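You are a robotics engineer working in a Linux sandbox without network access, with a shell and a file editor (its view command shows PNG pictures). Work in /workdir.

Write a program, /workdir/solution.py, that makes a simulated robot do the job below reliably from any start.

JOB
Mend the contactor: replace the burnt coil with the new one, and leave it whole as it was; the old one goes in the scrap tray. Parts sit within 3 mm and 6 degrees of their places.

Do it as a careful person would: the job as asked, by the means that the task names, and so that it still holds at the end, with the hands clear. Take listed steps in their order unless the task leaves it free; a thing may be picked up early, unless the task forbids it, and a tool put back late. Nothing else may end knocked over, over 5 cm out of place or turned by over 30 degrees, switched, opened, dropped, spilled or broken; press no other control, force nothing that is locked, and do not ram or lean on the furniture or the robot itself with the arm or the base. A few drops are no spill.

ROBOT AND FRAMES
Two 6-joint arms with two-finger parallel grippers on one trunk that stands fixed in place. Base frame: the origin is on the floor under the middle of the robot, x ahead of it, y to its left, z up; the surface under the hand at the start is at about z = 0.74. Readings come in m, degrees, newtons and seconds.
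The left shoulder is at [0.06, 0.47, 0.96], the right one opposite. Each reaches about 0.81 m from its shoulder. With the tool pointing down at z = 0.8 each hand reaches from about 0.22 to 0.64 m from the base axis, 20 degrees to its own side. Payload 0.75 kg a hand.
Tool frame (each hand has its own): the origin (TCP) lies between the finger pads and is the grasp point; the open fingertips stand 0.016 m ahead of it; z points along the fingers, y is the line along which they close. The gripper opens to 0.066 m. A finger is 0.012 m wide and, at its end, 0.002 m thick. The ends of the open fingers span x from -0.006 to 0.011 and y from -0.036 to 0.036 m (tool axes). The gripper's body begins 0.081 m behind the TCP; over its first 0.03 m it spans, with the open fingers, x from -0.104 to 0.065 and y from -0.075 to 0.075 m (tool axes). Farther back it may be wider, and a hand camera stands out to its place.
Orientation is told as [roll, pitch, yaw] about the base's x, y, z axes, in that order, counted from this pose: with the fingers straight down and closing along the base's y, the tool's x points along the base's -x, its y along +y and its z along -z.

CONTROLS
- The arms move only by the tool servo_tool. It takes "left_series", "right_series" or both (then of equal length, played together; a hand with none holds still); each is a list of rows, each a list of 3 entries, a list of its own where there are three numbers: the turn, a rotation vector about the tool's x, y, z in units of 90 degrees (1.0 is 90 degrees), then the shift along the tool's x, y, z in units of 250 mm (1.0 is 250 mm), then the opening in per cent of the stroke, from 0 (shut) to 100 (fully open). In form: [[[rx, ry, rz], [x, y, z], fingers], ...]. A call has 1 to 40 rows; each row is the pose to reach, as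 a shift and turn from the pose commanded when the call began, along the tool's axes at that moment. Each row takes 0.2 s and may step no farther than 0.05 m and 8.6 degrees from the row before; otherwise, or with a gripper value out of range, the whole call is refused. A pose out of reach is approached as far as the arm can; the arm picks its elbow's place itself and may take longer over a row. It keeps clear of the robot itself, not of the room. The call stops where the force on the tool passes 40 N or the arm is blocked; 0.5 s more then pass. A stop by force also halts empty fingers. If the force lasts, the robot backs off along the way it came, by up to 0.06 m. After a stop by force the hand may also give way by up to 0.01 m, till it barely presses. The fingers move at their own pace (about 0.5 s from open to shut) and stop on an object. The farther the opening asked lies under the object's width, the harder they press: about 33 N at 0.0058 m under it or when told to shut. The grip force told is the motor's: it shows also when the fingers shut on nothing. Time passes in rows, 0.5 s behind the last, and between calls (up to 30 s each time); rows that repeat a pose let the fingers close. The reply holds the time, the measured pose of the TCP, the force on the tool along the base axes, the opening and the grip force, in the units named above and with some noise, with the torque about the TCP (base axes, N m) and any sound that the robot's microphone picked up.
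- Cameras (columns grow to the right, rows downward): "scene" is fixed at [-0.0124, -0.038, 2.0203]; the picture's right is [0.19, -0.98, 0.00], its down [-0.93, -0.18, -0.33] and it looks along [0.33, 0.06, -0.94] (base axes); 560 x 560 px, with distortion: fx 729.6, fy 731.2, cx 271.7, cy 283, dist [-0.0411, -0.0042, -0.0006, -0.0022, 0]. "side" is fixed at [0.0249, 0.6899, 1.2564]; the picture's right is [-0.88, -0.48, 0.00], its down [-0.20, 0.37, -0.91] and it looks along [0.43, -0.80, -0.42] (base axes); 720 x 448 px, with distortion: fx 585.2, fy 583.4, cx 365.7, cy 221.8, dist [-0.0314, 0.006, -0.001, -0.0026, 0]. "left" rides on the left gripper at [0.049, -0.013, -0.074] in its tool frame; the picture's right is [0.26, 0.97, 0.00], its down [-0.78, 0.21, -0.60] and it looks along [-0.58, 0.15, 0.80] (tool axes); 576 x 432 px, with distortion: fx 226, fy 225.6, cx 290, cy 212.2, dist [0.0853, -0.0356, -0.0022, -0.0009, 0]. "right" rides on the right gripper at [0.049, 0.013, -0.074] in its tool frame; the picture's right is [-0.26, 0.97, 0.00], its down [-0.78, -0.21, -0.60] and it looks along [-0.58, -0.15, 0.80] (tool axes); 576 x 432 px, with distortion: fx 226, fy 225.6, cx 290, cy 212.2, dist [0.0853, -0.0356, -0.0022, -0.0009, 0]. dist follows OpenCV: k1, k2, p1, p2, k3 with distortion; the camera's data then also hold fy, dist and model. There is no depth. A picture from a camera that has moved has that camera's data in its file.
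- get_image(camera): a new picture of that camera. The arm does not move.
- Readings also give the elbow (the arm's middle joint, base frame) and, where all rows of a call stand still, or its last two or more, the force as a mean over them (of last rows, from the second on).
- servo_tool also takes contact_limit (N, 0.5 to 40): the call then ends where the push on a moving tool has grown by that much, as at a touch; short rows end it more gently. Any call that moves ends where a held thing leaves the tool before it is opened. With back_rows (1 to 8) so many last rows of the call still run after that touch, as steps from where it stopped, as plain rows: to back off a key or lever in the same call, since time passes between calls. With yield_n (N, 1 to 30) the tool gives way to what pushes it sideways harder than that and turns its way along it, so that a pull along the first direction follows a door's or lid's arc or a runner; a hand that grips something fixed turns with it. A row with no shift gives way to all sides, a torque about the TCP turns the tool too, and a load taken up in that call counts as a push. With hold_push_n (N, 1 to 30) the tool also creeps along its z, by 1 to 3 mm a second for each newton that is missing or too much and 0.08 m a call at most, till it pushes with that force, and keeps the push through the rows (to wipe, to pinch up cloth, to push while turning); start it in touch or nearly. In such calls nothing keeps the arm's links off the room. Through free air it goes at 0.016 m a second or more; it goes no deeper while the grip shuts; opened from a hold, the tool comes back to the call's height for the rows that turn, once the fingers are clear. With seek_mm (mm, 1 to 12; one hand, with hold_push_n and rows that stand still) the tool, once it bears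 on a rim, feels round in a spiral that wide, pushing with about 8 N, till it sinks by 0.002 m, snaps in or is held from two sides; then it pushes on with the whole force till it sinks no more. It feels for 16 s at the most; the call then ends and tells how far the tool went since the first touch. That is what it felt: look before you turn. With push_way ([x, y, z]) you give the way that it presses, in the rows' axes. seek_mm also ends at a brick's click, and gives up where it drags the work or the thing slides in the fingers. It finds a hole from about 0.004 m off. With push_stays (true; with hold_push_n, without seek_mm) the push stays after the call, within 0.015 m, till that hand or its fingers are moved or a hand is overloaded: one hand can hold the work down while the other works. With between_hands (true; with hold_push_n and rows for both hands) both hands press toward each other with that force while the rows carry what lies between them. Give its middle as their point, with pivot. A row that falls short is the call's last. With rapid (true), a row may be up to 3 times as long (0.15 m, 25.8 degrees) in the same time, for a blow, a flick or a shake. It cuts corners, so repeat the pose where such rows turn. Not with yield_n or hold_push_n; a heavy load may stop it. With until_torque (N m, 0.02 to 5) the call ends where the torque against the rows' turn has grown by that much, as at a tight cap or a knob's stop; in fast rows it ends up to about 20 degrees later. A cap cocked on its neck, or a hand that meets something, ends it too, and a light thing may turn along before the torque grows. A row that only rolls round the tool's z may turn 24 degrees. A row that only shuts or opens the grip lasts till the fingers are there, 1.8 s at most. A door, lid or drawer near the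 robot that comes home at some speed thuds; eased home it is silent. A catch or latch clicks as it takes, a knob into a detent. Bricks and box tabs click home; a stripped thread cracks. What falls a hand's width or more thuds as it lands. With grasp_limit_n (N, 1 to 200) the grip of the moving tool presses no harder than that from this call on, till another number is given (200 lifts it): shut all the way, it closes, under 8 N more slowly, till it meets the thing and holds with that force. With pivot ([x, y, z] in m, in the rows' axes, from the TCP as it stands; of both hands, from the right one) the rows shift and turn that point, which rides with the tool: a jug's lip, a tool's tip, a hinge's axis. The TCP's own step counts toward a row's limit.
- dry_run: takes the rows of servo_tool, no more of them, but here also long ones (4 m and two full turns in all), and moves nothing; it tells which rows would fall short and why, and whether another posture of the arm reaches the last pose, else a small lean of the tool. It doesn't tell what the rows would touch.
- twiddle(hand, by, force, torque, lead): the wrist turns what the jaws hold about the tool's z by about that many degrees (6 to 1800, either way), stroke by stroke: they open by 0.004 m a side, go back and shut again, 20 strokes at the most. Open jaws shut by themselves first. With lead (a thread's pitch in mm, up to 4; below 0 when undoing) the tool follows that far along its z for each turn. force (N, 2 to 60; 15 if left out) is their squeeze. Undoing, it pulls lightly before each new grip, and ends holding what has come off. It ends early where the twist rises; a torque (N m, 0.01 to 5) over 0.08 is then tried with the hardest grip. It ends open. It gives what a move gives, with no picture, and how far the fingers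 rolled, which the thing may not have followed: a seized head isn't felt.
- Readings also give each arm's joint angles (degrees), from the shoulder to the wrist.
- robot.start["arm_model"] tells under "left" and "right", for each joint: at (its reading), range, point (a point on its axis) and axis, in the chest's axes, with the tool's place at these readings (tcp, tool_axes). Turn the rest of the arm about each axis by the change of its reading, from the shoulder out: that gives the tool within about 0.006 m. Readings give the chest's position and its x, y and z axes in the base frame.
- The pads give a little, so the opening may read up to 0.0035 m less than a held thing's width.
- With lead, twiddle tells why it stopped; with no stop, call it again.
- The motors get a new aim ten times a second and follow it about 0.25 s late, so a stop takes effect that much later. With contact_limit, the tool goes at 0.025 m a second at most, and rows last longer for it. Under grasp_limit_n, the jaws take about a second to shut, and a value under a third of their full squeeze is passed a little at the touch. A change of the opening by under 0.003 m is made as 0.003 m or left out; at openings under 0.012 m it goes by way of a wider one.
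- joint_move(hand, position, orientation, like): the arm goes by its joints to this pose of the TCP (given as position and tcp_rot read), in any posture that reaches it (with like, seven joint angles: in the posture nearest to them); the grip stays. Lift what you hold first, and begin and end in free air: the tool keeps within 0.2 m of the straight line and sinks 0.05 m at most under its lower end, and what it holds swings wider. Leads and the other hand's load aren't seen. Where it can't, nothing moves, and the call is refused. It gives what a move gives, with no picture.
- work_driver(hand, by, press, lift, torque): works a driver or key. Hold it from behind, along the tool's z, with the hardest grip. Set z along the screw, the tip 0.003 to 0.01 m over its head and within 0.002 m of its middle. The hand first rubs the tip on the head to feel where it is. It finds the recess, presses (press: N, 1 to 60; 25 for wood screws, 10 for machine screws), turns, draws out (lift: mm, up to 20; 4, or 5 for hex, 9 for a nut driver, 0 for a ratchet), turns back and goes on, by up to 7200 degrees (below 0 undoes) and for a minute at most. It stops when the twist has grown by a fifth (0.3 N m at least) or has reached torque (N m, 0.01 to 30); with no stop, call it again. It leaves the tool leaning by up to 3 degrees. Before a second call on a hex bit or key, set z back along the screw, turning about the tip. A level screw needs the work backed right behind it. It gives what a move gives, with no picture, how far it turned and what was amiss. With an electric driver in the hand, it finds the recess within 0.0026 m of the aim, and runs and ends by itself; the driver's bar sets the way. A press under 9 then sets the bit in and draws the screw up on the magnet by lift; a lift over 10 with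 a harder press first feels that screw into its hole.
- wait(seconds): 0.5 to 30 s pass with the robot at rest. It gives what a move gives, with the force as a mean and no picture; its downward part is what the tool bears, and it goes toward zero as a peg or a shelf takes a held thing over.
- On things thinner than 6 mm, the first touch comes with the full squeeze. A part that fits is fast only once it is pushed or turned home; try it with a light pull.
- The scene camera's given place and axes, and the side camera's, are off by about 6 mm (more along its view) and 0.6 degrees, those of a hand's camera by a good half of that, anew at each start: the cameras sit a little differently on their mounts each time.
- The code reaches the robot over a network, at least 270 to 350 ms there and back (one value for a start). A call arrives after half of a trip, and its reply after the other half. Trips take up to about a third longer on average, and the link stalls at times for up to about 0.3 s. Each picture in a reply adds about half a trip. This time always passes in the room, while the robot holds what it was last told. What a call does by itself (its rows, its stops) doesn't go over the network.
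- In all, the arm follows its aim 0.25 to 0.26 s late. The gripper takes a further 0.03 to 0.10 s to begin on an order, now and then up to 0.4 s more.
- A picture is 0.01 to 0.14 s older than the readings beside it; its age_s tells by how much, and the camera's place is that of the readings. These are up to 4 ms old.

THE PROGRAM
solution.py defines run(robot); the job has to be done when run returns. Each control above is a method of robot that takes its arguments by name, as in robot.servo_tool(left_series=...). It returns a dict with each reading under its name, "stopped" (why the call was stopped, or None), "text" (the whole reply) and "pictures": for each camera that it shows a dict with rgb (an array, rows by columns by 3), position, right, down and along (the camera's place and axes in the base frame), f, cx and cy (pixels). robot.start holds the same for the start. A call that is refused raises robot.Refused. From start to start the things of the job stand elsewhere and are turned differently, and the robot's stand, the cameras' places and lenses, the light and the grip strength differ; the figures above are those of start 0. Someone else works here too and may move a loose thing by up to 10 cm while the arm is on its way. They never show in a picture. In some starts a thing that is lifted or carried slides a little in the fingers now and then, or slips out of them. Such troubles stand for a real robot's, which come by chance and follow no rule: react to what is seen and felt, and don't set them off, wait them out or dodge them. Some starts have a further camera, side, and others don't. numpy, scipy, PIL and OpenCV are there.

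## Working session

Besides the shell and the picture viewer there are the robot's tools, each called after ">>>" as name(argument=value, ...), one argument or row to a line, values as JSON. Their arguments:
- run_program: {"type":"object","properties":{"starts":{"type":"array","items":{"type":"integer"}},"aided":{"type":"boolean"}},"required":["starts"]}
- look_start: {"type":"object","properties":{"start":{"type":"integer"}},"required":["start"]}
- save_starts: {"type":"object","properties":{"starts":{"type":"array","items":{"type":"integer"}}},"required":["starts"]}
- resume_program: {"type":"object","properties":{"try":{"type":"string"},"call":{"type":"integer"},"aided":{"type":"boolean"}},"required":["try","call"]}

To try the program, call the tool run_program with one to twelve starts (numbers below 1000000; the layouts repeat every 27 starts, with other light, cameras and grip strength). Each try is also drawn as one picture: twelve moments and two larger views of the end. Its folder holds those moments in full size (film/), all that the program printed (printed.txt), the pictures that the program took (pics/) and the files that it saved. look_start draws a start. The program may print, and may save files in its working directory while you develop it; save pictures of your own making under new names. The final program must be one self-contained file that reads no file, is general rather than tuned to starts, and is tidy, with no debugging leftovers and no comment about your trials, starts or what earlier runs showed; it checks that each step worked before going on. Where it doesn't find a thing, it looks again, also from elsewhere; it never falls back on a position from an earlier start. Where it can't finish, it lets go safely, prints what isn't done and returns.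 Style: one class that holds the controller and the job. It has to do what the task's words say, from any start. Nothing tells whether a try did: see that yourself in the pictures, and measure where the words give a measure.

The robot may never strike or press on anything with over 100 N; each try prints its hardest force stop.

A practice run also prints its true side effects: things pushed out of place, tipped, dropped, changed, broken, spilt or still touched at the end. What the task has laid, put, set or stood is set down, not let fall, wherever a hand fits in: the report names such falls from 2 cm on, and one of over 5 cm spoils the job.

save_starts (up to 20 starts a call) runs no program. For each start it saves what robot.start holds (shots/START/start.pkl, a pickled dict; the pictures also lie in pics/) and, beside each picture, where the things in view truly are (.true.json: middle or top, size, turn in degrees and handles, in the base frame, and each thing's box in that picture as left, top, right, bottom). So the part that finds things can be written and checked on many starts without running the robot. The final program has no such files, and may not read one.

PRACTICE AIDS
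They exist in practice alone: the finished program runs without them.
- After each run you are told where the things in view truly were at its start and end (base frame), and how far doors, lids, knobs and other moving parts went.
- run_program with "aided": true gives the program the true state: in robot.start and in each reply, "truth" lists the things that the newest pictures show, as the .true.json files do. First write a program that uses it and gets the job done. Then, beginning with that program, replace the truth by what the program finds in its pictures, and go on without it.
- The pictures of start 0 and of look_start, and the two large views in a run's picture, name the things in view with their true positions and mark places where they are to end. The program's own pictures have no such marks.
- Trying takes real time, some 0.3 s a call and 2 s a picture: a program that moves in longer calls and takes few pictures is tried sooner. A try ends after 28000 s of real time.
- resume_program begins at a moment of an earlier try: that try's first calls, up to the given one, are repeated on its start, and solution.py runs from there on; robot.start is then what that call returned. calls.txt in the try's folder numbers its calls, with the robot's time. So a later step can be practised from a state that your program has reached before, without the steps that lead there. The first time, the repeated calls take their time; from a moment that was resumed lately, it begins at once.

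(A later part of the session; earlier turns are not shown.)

```bash
cd /workdir && ls . src dev runs && wc -l src/* && cat dev/build.sh && cat src/a_geometry.py
```

```text
.:
__pycache__
core.py
dev
pics
runs
shots
solution.py
src
start0

dev:
base.pkl
base.py
build.sh
bundle.py
ctl0.py
f1.py
f2.py
fit0.py
geo.py
hook.py
mont.py
p1.py
p2.py
poses006.pkl
snaps.py
t1.py
t2.py
t3.py
t4.py
t5.py
t6.py
t7.py
t8.py
t9.py
v1.py
v2.py

runs:
003_start4
004_start4
005_start4
006_start4
007_start4
008_start4

src:
a_geometry.py
b_vision.py
c_hand.py
d_job.py
  168 src/a_geometry.py
  249 src/b_vision.py
  126 src/c_hand.py
  529 src/d_job.py
 1072 total
#!/bin/bash
cd /workdir; cat src/a_geometry.py src/b_vision.py src/c_hand.py src/d_job.py > core.py
if [ "$1" = final ]; then cp core.py solution.py; else cat core.py dev/hook.py | sed "s/^VERBOSE = 1/VERBOSE = ${1:-1}/" > solution.py; fi
python3 -m py_compile solution.py && wc -l core.py
"""Mend a contactor: open it, swap its burnt coil for the new one and close it again.

Every thing is known as a set of coloured boxes. The scene camera finds the things, and the hand
cameras fit their edges to a fraction of a millimetre for each grasp and each insertion.
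Lengths are in metres and angles in radians, except in the tables of shapes (millimetres).
"""
from types import SimpleNamespace

import cv2
import numpy as np
from scipy.spatial.transform import Rotation

MM, DEG = 0.001, np.pi / 180
TABLE = 0.74
UP = np.array([0.0, 0.0, 1.0])


# ---------------------------------------------------------------- poses (4 x 4, or stacks of them)

def pose(rotvec=(0, 0, 0), position=(0, 0, 0)):
    rotvec, position = np.broadcast_arrays(np.array(rotvec, float), np.array(position, float))
    out = np.zeros(rotvec.shape[:-1] + (4, 4))
    turns = Rotation.from_rotvec(rotvec.reshape(-1, 3).copy()).as_matrix()
    out[..., :3, :3] = turns.reshape(rotvec.shape + (3,))
    out[..., :3, 3], out[..., 3, 3] = position, 1
    return out


def turn(axis, angle):
    return pose(np.multiply.outer(angle, np.eye(3)["xyz".index(axis)]))


def shift(position):
    return pose(position=position)


def raised(at, height):
    return shift(np.multiply.outer(height, UP)) @ at


def about(point, rotvec):
    return pose(rotvec, point) @ shift(-np.asarray(point))


def inverse(at):
    return np.linalg.inv(at)


def apply(at, points):
    return points @ np.swapaxes(at[..., :3, :3], -1, -2) + at[..., None, :3, 3]


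def rotvec_of(at):
    return Rotation.from_matrix(at[..., :3, :3]).as_rotvec()


def angle_between(a, b):
    return np.linalg.norm(rotvec_of(inverse(a) @ b), axis=-1)


def wrapped(angle):
    return (angle + np.pi) % (2 * np.pi) - np.pi


def norm(vectors):
    return np.linalg.norm(vectors, axis=-1)


# ---------------------------------------------------------------- the things

COLOURS = dict(mat=(135, 175, 135), steel=(205, 200, 200), pale=(190, 182, 168), dark=(62, 60, 60),
               iron=(80, 78, 76), red=(175, 48, 38), copper=(150, 92, 40), brass=(210, 168, 72),
               brown=(84, 58, 42), blue=(58, 105, 185), beige=(235, 212, 170),
               pink=(250, 135, 120), azure=(135, 165, 235))
TONES = {name: np.sqrt(np.array(rgb, np.float32) + 8) for name, rgb in COLOURS.items()}


def boxes(colour, x, y, z):
    """Boxes mirrored about x = 0 and y = 0; a span is a half width, or (inner, outer)."""
    def spans(span):
        return [(-span, span)] if np.isscalar(span) else [span, (-span[1], -span[0])]
    return [(colour, sx, sy, z) for sx in spans(x) for sy in spans(y)]


def body(parts, colours, symmetry, pinch=0.0, seat=0.0, rim=0.0):
    """A thing made of boxes, with points along its edges.

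    colours are those by which it is spotted, symmetry the number of its like turns about z, pinch
    the height of the fingertips on it, seat the height of its foot in the contactor and rim the
    height at which its foot would land if it missed its guides.
    """
    spans = np.array([part[1:] for part in parts], float)
    low, high = spans[..., 0], spans[..., 1]
    paint = np.array([-1] + [list(TONES).index(part[0]) for part in parts])

    def paint_at(points):
        inside = ((points[:, None] > low) & (points[:, None] < high)).all(2)
        return paint[(inside * np.arange(1, len(parts) + 1)).max(1)]

    points, ways = [], []
    for span in spans:
        for axis in np.flatnonzero(span[:, 1] - span[:, 0] >= 3):
            count = int((span[axis, 1] - span[axis, 0]) / 2)
            way, u, v = np.roll(np.eye(3), -axis, 0)
            along = np.outer(np.linspace(*span[axis], 2 * count + 1)[1::2], way)
            for corner in [u * i + v * j for i in u @ span for j in v @ span]:
                a, b, c, d = (paint_at(along + corner + 0.06 * (i * u + j * v))
                              for i in (-1, 1) for j in (-1, 1))
                flat = (a == b) & (c == d) | (a == c) & (b == d)
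                edge = ~flat & (np.min([a, b, c, d], 0) < 0)
                points.append((along + corner)[edge])
                ways.append(np.tile(way, (edge.sum(), 1)))
    points, first = np.unique(np.vstack(points).round(1), axis=0, return_index=True)
    half = np.array([high[:, 0].max(), high[:, 1].max(), high[:, 2].max() / 2]).round() * MM
    return SimpleNamespace(low=low * MM, high=high * MM, points=points * MM,
                           tones=np.array([TONES[part[0]] for part in parts]),
                           ways=np.vstack(ways)[first], half=half, middle=half[2] * UP,
                           colours=colours, symmetry=symmetry,
                           pinch=pinch * MM, seat=seat * MM, rim=rim * MM)


def coil(*colours):
    colour = colours[0]
    bobbin = [box for x, y, z in ((24, 23, (0, 2)), (20.5, 19.5, (2, 28)), (24, 23, (28, 30)))
              for box in boxes(colour, (10.5, x), y, z) + boxes(colour, 10.5, (8.5, y), z)]
    terminals = [("brass", (-24.2, -15.1), y, (30, 31)) for y in ((-20.1, -10.1), (10.1, 20.1))]
    return body(bobbin + terminals, colours, 1, pinch=12, seat=12, rim=46)


BODIES = {
    "base": body(boxes("steel", 50, 70, (0, 4)) + [("brass", (-44, -33.2), (-20, 20), (3, 4.02))]
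                 + boxes("dark", 28, 50, (4, 12)) + boxes("dark", 28, (39, 50), (12, 52))
                 + boxes("dark", 23.5, (39, 45.5), (52, 58))
                 + boxes("dark", (11, 15), (32.5, 39), (12, 54))
                 + boxes("iron", 10, (29, 38), (12, 46)) + boxes("iron", 9.7, 7.7, (12, 46)),
                 ("steel", "pale"), 1),
    "cover": body(boxes("pale", 28, 50, (30, 33)) + boxes("pale", (24.5, 28), 50, (0, 30))
                  + boxes("pale", 24.5, (46.5, 50), (0, 30))
                  + [box for x in (12, 16, 20) for y in (9, (19, 37))
                     for box in boxes("dark", (x - 0.75, x + 0.75), y, (32, 33.02))],
                  ("steel", "pale"), 2, pinch=12, seat=52, rim=58),
    "carrier": body(boxes("red", 16, 31.5, (9.5, 17.2)) + boxes("red", (10.7, 16), 31.5, (0, 9.5))
                    + boxes("copper", 16, 5, (17.2, 20.4))
                    + boxes("copper", 16, (16, 26), (17.2, 20.4)),
                    ("red", "copper"), 2, pinch=6, seat=52.5, rim=62),
    "armature": body(boxes("iron", 10, 38, (0, 16)), ("iron", "dark"), 2, pinch=6, seat=46, rim=58),
    "burnt coil": coil("brown"),
    "new coil": coil("blue", "azure"),
    "tray": body(boxes("red", 50, 50, (0, 4)) + boxes("red", (50, 55), 55, (0, 30))
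                 + boxes("red", 50, (50, 55), (0, 30)), ("red", "pink"), 4),
}
TRAY_FLOOR = 4 * MM


def corners(low, high):
    """The eight corners of each box."""
    picks = np.array([[i, j, k] for i in (0, 1) for j in (0, 1) for k in (0, 1)], bool)
    return np.where(picks, high[..., None, :], low[..., None, :])


def hull_of(name):
    return corners(BODIES[name].middle - BODIES[name].half, BODIES[name].middle + BODIES[name].half)


def middle_of(name, at):
    return apply(at, BODIES[name].middle[None])[..., 0, :]
```

```bash
cd /workdir && cat src/b_vision.py
```

```text
# ---------------------------------------------------------------- seeing

def view_of(picture, camera=None):
    """A picture made ready for fitting; camera is its pose, if known better than it is given."""
    if camera is None:
        axes = np.column_stack([picture[key] for key in ("right", "down", "along")])
        camera = pose(Rotation.from_matrix(axes).as_rotvec(), picture["position"])
    rgb = np.asarray(picture["rgb"], np.float32)[..., :3]
    soft = cv2.GaussianBlur(rgb, (0, 0), 1.0) + 4
    greenness = np.log(soft[..., 1] ** 2 / (soft[..., 0] * soft[..., 2]))
    green = (greenness > 0.3) & (soft[..., 1] > np.maximum(soft[..., 0], 70))
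    if green.mean() > 0.02:
        rgb = rgb * (np.array(COLOURS["mat"]) / np.median(rgb[green], 0)).astype(np.float32)
    tone = np.sqrt(rgb + 8)
    view = SimpleNamespace(camera=camera, tone=tone, free=np.ones(rgb.shape[:2], np.uint8),
                           focal=np.array([picture["f"], picture.get("fy", picture["f"])]),
                           centre=np.array([picture["cx"], picture["cy"]]),
                           dist=np.array(picture.get("dist", np.zeros(5)), float))
    for key, blur in (("sharp", 0.7), ("blunt", 1.3)):
        smooth = cv2.GaussianBlur(tone, (0, 0), blur)
        setattr(view, key, [cv2.Sobel(smooth, -1, i, 1 - i, scale=1 / 8) for i in (1, 0)])
    return view


def project(view, points):
    local = (points - view.camera[:3, 3]) @ view.camera[:3, :3]
    x, y = np.moveaxis(local[..., :2] / np.maximum(local[..., 2:], MM), -1, 0)
    k1, k2, p1, p2, k3 = view.dist
    r = np.minimum(x * x + y * y, 3.0)
    scale = 1 + r * (k1 + r * (k2 + r * k3))
    bent = np.stack([x * scale + 2 * p1 * x * y + p2 * (r + 2 * x * x),
                     y * scale + 2 * p2 * x * y + p1 * (r + 2 * y * y)], -1)
    return np.clip(bent * view.focal + view.centre, -5000, 5000)


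def ground_point(view, pixel, height):
    lens = np.array([[view.focal[0], 0, view.centre[0]], [0, view.focal[1], view.centre[1]], UP])
    flat = cv2.undistortPoints(np.array([[pixel]], float), lens, view.dist).ravel()
    ray = view.camera[:3, :3] @ np.append(flat, 1)
    return view.camera[:3, 3] + ray * (height - view.camera[2, 3]) / ray[2]


def sample(image, pixels):
    """The picture's values at a 2-D array of pixel positions; zero outside it."""
    return cv2.remap(image, pixels.astype(np.float32), None, cv2.INTER_LINEAR)


def in_sight(view, pixels):
    inside = ((pixels > 3) & (pixels < np.array(view.free.shape[::-1]) - 4)).all(-1)
    column, row = np.moveaxis((pixels * inside[..., None]).round().astype(int), -1, 0)
    return inside & (view.free[row, column] > 0)


def fill_hull(image, pixels, value):
    hull = cv2.convexHull(pixels.round().astype(np.int32))
    cv2.fillConvexPoly(image, hull, value)


def trace(eye, rays, things):
    """How far along each ray (1 is its length) the first thing lies, and that thing's tone."""
    depth, tone = np.full(len(rays), np.inf), np.tile(TONES["mat"], (len(rays), 1))
    for name, at in things.items():
        shape = BODIES[name]
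        to_middle = middle_of(name, at) - eye
        near = np.flatnonzero(norm(np.cross(rays, to_middle)) < 1.05 * norm(shape.half) * norm(rays))
        start, ways = (eye - at[:3, 3]) @ at[:3, :3], (rays[near] @ at[:3, :3])[:, None] + 1e-12
        a, b = (shape.low - start) / ways, (shape.high - start) / ways
        enter, leave = np.minimum(a, b).max(2), np.maximum(a, b).min(2)
        enter[(enter > leave) | (enter < 0)] = np.inf
        first = enter.min(1) < depth[near]
        depth[near[first]] = enter.min(1)[first]
        tone[near[first]] = shape.tones[enter.argmin(1)[first]]
    return depth, tone


def edges_at(view, points, ways, steps):
    """Edge points in the picture; steps is the change of tone across each, zero at a mere crease."""
    pixels = project(view, points)
    along = project(view, points + ways * MM) - pixels
    normals = along[:, ::-1] * [-1, 1] / (norm(along)[:, None] + 1e-9)
    crease = norm(steps) < 1.5
    return SimpleNamespace(points=points, pixels=pixels, normals=normals, crease=crease,
                           steps=steps / (norm(steps)[:, None] + 1e-9),
                           weights=np.minimum(norm(along), 2) * np.where(crease, 0.35, 1))


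def outline(view, moving, fixed):
    """The edges of the moving things that the view should show."""
    things, eye = {**fixed, **moving}, view.camera[:3, 3]
    points = np.vstack([apply(at, BODIES[name].points) for name, at in moving.items()])
    ways = np.vstack([BODIES[name].ways @ at[:3, :3].T for name, at in moving.items()])
    seen = np.flatnonzero(in_sight(view, project(view, points)))
    rays = points[seen] - eye
    clear = (1 - trace(eye, rays, things)[0]) * norm(rays) < 0.5 * MM
    seen, rays = seen[clear], rays[clear]
    across = np.cross(rays, ways[seen])
    across *= (norm(rays) / (norm(across) + 1e-9) / view.focal[0])[:, None]
    beside = rays + np.multiply.outer([-1.6, -0.3, 0.3, 1.6], across)
    tones = trace(eye, beside.reshape(-1, 3), things)[1].reshape(4, -1, 3)
    steps = tones[3] - tones[0]
    plain = (norm(steps) < 1.5) == (norm(tones[2] - tones[1]) < 1.5)
    return edges_at(view, points[seen[plain]], ways[seen[plain]], steps[plain])


def response(slopes, edges, pixels, pick=slice(None)):
    """How strongly the picture shows each edge (rows) at each of several pixels (columns)."""
    across = sum(sample(slope, pixels) * edges.normals[pick, None, i, None].astype(np.float32)
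                 for i, slope in enumerate(slopes))
    signed = np.einsum("nsc,nc->ns", across, edges.steps[pick].astype(np.float32))
    return np.where(edges.crease[pick, None], np.abs(across.sum(2)) * 0.58, signed)


def spread(at, turns, shifts):
    """Twists that tell how unsure a pose is, by the errors about and along its axes."""
    spins = at[:3, :3].T * np.array(turns)[:, None] * DEG
    slides = at[:3, :3].T * np.array(shifts)[:, None] * MM
    return np.block([[spins, np.cross(at[:3, 3], spins)], [np.zeros((3, 3)), slides]])


def twisted(twist, point):
    return shift(np.cross(twist[..., :3], point) + twist[..., 3:]) @ about(point, twist[..., :3])


def flow(view, points, twists):
    """Pixel motion of the points (n x 2 x k) for one unit of each twist."""
    speeds = np.cross(twists[:, None, :3], points) + twists[:, None, 3:]
    return np.moveaxis(project(view, points + 0.01 * speeds) - project(view, points), 0, -1) * 100


def scan(view, edges, twists, tries):
    """Rough matches of the edges within their spread, as (evidence, amount of each twist)."""
    total = np.cumsum(edges.weights)
    pick = np.searchsorted(total, np.linspace(0, total[-1], 162)[1:-1])
    points = edges.points[pick]
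    motion = flow(view, points, twists)
    drift = motion.mean(0)
    to_shift = np.linalg.pinv(drift)
    reach = np.clip(2.5 * norm(drift), 3, 50)
    axes = [np.arange(-np.ceil(r / 2), np.ceil(r / 2) + 1) * 2 for r in reach]
    shifts = np.stack(np.meshgrid(*axes), -1).reshape(-1, 2)
    slid = np.swapaxes(motion @ to_shift @ shifts.T, 1, 2)
    draws = np.random.default_rng(0).normal(size=(tries, len(twists)))
    draws[0] = 0
    matches = []
    for amounts in draws - draws @ drift.T @ to_shift.T:
        pixels = project(view, apply(twisted(amounts @ twists, points.mean(0)), points))
        shown = np.clip(response(view.blunt, edges, pixels[:, None] + slid, pick) / 0.5, 0, 1).mean(0)
        moves = amounts + shifts @ to_shift.T
        evidence = shown - 0.25 - 0.005 * (moves ** 2).sum(1)
        matches.append((evidence.max() * total[-1], moves[evidence.argmax()]))
    return matches


def refine(view, edges_for, twists, amounts, point):
    """Pull the edges onto the picture's; edges_for gives them for a correction of the pose."""
    for radius in (5, 3, 2, 1.5):
        edges = edges_for(twisted(amounts @ twists, point))
        if len(edges.points) < 12:
            return None
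        offsets = np.arange(-radius - 0.5, radius + 0.6, 0.25)
        shown = response(view.sharp, edges,
                         edges.pixels[:, None] + offsets[:, None] * edges.normals[:, None])
        shown, offsets, before, after = shown[:, 1:-1], offsets[1:-1], shown[:, :-2], shown[:, 2:]
        peaks = (shown >= before) & (shown > after)
        appeal = peaks * np.sqrt(np.clip(shown, 0, 1)) * np.exp(-(offsets / radius) ** 2)
        best = np.arange(len(shown)), appeal.argmax(1)
        gaps = offsets[best[1]]
        strength = np.clip((shown[best] - 0.08) / 0.3, 0, 1) * (appeal[best] > 0)
        motion = np.einsum("ni,nik->nk", edges.normals, flow(view, edges.points, twists))
        change = np.zeros(len(twists))
        for _ in range(8):
            trust = edges.weights * strength / (1 + ((gaps - motion @ change) * 4 / radius) ** 2)
            change = np.linalg.solve((motion.T * trust) @ motion + 3 * np.eye(len(twists)),
                                     (motion.T * trust) @ gaps - 3 * amounts)
        amounts = amounts + change
    matched = strength * np.clip(2.5 - 2 * np.abs(gaps - motion @ change), 0, 1)
    score = np.average(matched, weights=edges.weights)
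    return SimpleNamespace(correction=twisted(amounts @ twists, point), score=score,
                           size=edges.weights.sum(), surprise=norm(amounts),
                           evidence=(score - 0.4) * edges.weights.sum() - amounts @ amounts)


def best_match(view, models, twists, tries):
    """The best fit among several models, each a function that gives edges for a correction."""
    rough = []
    for index, edges_for in enumerate(models):
        edges = edges_for(np.eye(4))
        if len(edges.points) >= 12:
            rough += [(evidence, index, amounts, edges.points.mean(0))
                      for evidence, amounts in scan(view, edges, twists, tries)]
    fits = []
    for _, index, amounts, point in sorted(rough, key=lambda match: -match[0])[:3 + len(rough) // 12]:
        found = refine(view, models[index], twists, amounts, point)
        if found:
            found.index = index
            fits.append(found)
    return max(fits, key=lambda found: found.evidence, default=None)


def fit(view, guesses, fixed, twists, tries):
    """Fit things to the view. Each guess holds the poses of things that move as one."""
    def moved(guess, correction):
        return {name: correction @ at for name, at in guess.items()}

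    models = [lambda correction, guess=guess: outline(view, moved(guess, correction), fixed)
              for guess in guesses]
    found = best_match(view, models, twists, tries)
    if found:
        found.poses = moved(guesses[found.index], found.correction)
    return found


def colour_map(view):
    """The name of the nearest known colour at each pixel, whatever its shading."""
    tone = cv2.GaussianBlur(view.tone, (0, 0), 0.7)
    misses = []
    for known in TONES.values():
        shade = tone @ known / (known @ known)
        misses.append(norm(tone - shade[..., None] * known) + 4 * np.maximum(np.abs(shade - 1) - 0.1, 0))
    return np.array(list(TONES))[np.argmin(misses, 0)]


def silhouette(view, things, margin):
    mask = np.zeros(view.free.shape, np.uint8)
    for name, at in things.items():
        for box in corners(BODIES[name].low, BODIES[name].high):
            fill_hull(mask, project(view, apply(at, box)), 1)
    return cv2.dilate(mask, np.ones((2 * margin + 1,) * 2, np.uint8)) > 0


def sightings(view, name, others, count):
    """Places on the table where the view shows the thing's colours in the midst of the mat."""
    shape, colours = BODIES[name], colour_map(view)
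    like = np.isin(colours, shape.colours) & ~silhouette(view, others, 1) & (view.free > 0)
    distance = norm(ground_point(view, view.centre, TABLE) - view.camera[:3, 3])
    size = np.sqrt(shape.half[0] * shape.half[1]) * view.focal[0] / distance
    inner, outer = (cv2.GaussianBlur(like.astype(np.float32), (0, 0), k * size) for k in (0.6, 1.6))
    around = cv2.GaussianBlur((colours == "mat").astype(np.float32), (0, 0), 1.6 * size)
    appeal = (inner - outer) * around
    places = []
    for _ in range(count):
        _, top, _, pixel = cv2.minMaxLoc(appeal)
        if top < 0.01:
            break
        places.append(ground_point(view, pixel, TABLE + 1.5 * shape.half[2]) * [1, 1, 0] + TABLE * UP)
        cv2.circle(appeal, pixel, int(1.5 * size), 0, -1)
    return places
```

```bash
cd /workdir && cat src/c_hand.py
```

```text
# ---------------------------------------------------------------- the hand (tool axes) and the arm

STROKE = 66 * MM
FINGERTIP = np.array([2.5, 0, 18]) * MM
# Lines of the outline of the finger at +y, as its camera sees it, counted from its gripping face.
FINGER_LINES = np.array([[(14.7, 18.6, -19.4), (6.9, 3.0, 18.3)], [(7.3, 0.2, 18.3), (-2.3, 0.1, 18.3)],
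                         [(-2.3, 0.1, 18.3), (-25.4, 6.4, -49.4)]]) * MM
FINGER_BLADE = np.array([(7.3, 0, 18.3), (7, 3, 18.3), (-2.3, 0, 18.3), (-28, 7, -58), (21, 31, -50),
                         (18, 5, -40), (-26, 8, -72), (16, 8, -68), (16, 35, -62)]) * MM
FINGER_KNUCKLE = np.array([(x, y, z) for x, z in ((14, -24), (24, -41), (28.5, -49), (27, -56), (10, -60))
                           for y in (4, 36)]) * MM


def both_fingers(points, opening):
    points = points + [0, opening / 2, 0]
    return points * [1, -1, 1], points


def finger_edges(view, opening, correction):
    counts = (24, 8, 36)
    line = np.vstack([np.linspace(a, b, n + 2)[1:-1] for (a, b), n in zip(FINGER_LINES, counts)])
    ways = np.repeat(FINGER_LINES[:, 1] - FINGER_LINES[:, 0], counts, 0)
    ways = np.vstack([ways * [-1, 1, -1], ways]) / np.tile(norm(ways), 2)[:, None]
    return edges_at(view, apply(correction, np.vstack(both_fingers(line, opening))),
                    ways @ correction[:3, :3].T, np.tile(TONES["mat"] - TONES["dark"], (len(ways), 1)))


def hand_points(opening):
    """Points on the fingers, the gripper's body and the camera, to be kept off other things."""
    finger = [(x, y, 18 - back) for back in (0, 6, 12, 20, 30, 42, 56, 72)
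              for x in (-4 - 0.34 * back, 2.5, 9 + 0.2 * back + 8 * (back > 50))
              for y in (0, 3 + 0.4 * back)]
    palm = [(x, y, -81) for x in (-104, -70, -35, 0, 35, 65) for y in (-75, -38, 0, 38, 75)]
    camera = [(x, y, z) for x, z in ((42, -62), (66, -72)) for y in (-28, 0, 28)]
    return np.vstack(both_fingers(np.array(finger) * MM, opening) + (np.array(palm + camera) * MM,))


def joints_for(arm, tool):
    """Azimuth, shoulder pitch, elbow bend, forearm roll, wrist pitch and tool roll for a pose."""
    upper, fore, hand = arm.lengths
    wrist = tool[..., :3, 3] - hand * tool[..., :3, 2] - arm.shoulder
    azimuth = np.arctan2(wrist[..., 1], wrist[..., 0])
    bend = np.arccos(np.clip((norm(wrist) ** 2 - upper ** 2 - fore ** 2) / (2 * upper * fore), -1, 1))
    pitch = (-np.arctan2(wrist[..., 2], norm(wrist[..., :2]))
             - np.arctan2(fore * np.sin(bend), upper + fore * np.cos(bend)))
    rest = turn("y", -pitch - bend) @ turn("z", -azimuth) @ tool @ turn("y", -np.pi / 2)
    return np.stack([azimuth, pitch, bend, np.arctan2(rest[..., 1, 0], -rest[..., 2, 0]),
                     np.arccos(np.clip(rest[..., 0, 0], -1, 1)),
                     np.arctan2(rest[..., 0, 1], rest[..., 0, 2])], -1)


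def tool_for(arm, joints):
    upper, fore, hand = (shift([length, 0, 0]) for length in arm.lengths)
    q = np.moveaxis(joints, -1, 0)
    return (shift(arm.shoulder) @ turn("z", q[0]) @ turn("y", q[1]) @ upper @ turn("y", q[2]) @ fore
            @ turn("x", q[3]) @ turn("y", q[4]) @ hand @ turn("x", q[5]) @ turn("y", np.pi / 2))


def line_between(start, end, stride):
    """Poses in a straight line after start, up to end."""
    twist, way = rotvec_of(end @ inverse(start)), end[:3, 3] - start[:3, 3]
    count = int(max(norm(way) / stride, norm(twist) / (4 * DEG))) + 1
    part = np.arange(1, count + 1)[:, None] / count
    return shift(part * way) @ about(start[:3, 3], part * twist) @ start


# ---------------------------------------------------------------- the table, as a map of heights

CELL = 2 * MM
MAP_ORIGIN, MAP_SHAPE = np.array([0.0, -0.7]), (700, 500)
MAP_POINTS = np.dstack([*np.meshgrid(*(MAP_ORIGIN[i] + CELL * np.arange(MAP_SHAPE[1 - i]) for i in (0, 1))),
                        np.full(MAP_SHAPE, TABLE)])


def look_up(grid, points):
    cells = ((points[..., :2] - MAP_ORIGIN) / CELL).round().astype(int)
    return grid[np.clip(cells[..., 1], 0, MAP_SHAPE[0] - 1), np.clip(cells[..., 0], 0, MAP_SHAPE[1] - 1)]


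def widened(grid, margin):
    size = 2 * round(margin / CELL) + 1
    return cv2.dilate(grid, cv2.getStructuringElement(cv2.MORPH_ELLIPSE, (size, size)))


def distance_from(mask):
    return cv2.distanceTransform((~mask).astype(np.uint8), cv2.DIST_L2, 5) * CELL


def heights_of(name, at):
    grid = np.full(MAP_SHAPE, TABLE, np.float32)
    for box in sorted(apply(at, corners(BODIES[name].low, BODIES[name].high)), key=lambda b: b[:, 2].max()):
        fill_hull(grid, (box[:, :2] - MAP_ORIGIN) / CELL, float(box[:, 2].max()))
    return grid


def clearance(ground, tools, points):
    """How high above the ground the lowest of the points stays, for each pose of the tool."""
    placed = apply(tools, points)
    return (placed[..., 2] - look_up(ground, placed)).min(-1)


def grasps_of(name):
    """Tool poses in a part's frame: closing along any axis that fits, from all round that axis."""
    shape, grasps = BODIES[name], []
    for closing in (turn("z", np.pi / 2), np.eye(4), turn("x", np.pi / 2)):
        if 2 * shape.half @ np.abs(closing[:3, 1]) < STROKE - 8 * MM:
            tools = closing @ np.concatenate([turn("x", side) @ turn("y", np.arange(0, 360, 5) * DEG)
                                              for side in (0, np.pi)])
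            pinch = shape.middle if abs(closing[2, 1]) > 0.5 else shape.pinch * UP
            if name == "cover":  # held near one end and leaning outward, so that the camera sees past it
                tools = tools[tools[:, 2, 0] < 0.05]
                pinch = pinch + np.outer(np.sign(tools[:, 1, 0]), [0, 22 * MM, 0])
            grasps.append(shift(pinch) @ tools @ shift(-FINGERTIP))
    return np.concatenate(grasps)


def width_in(name, grasp):
    return 2 * BODIES[name].half @ np.abs(grasp[:3, 1]).round()


def misfit(name, at, goal):
    """Distance and angle between two poses of a part, like turns left aside."""
    likes = goal @ turn("z", np.arange(BODIES[name].symmetry) * 2 * np.pi / BODIES[name].symmetry)
    return norm(middle_of(name, at) - middle_of(name, goal)), angle_between(at, likes).min()
```

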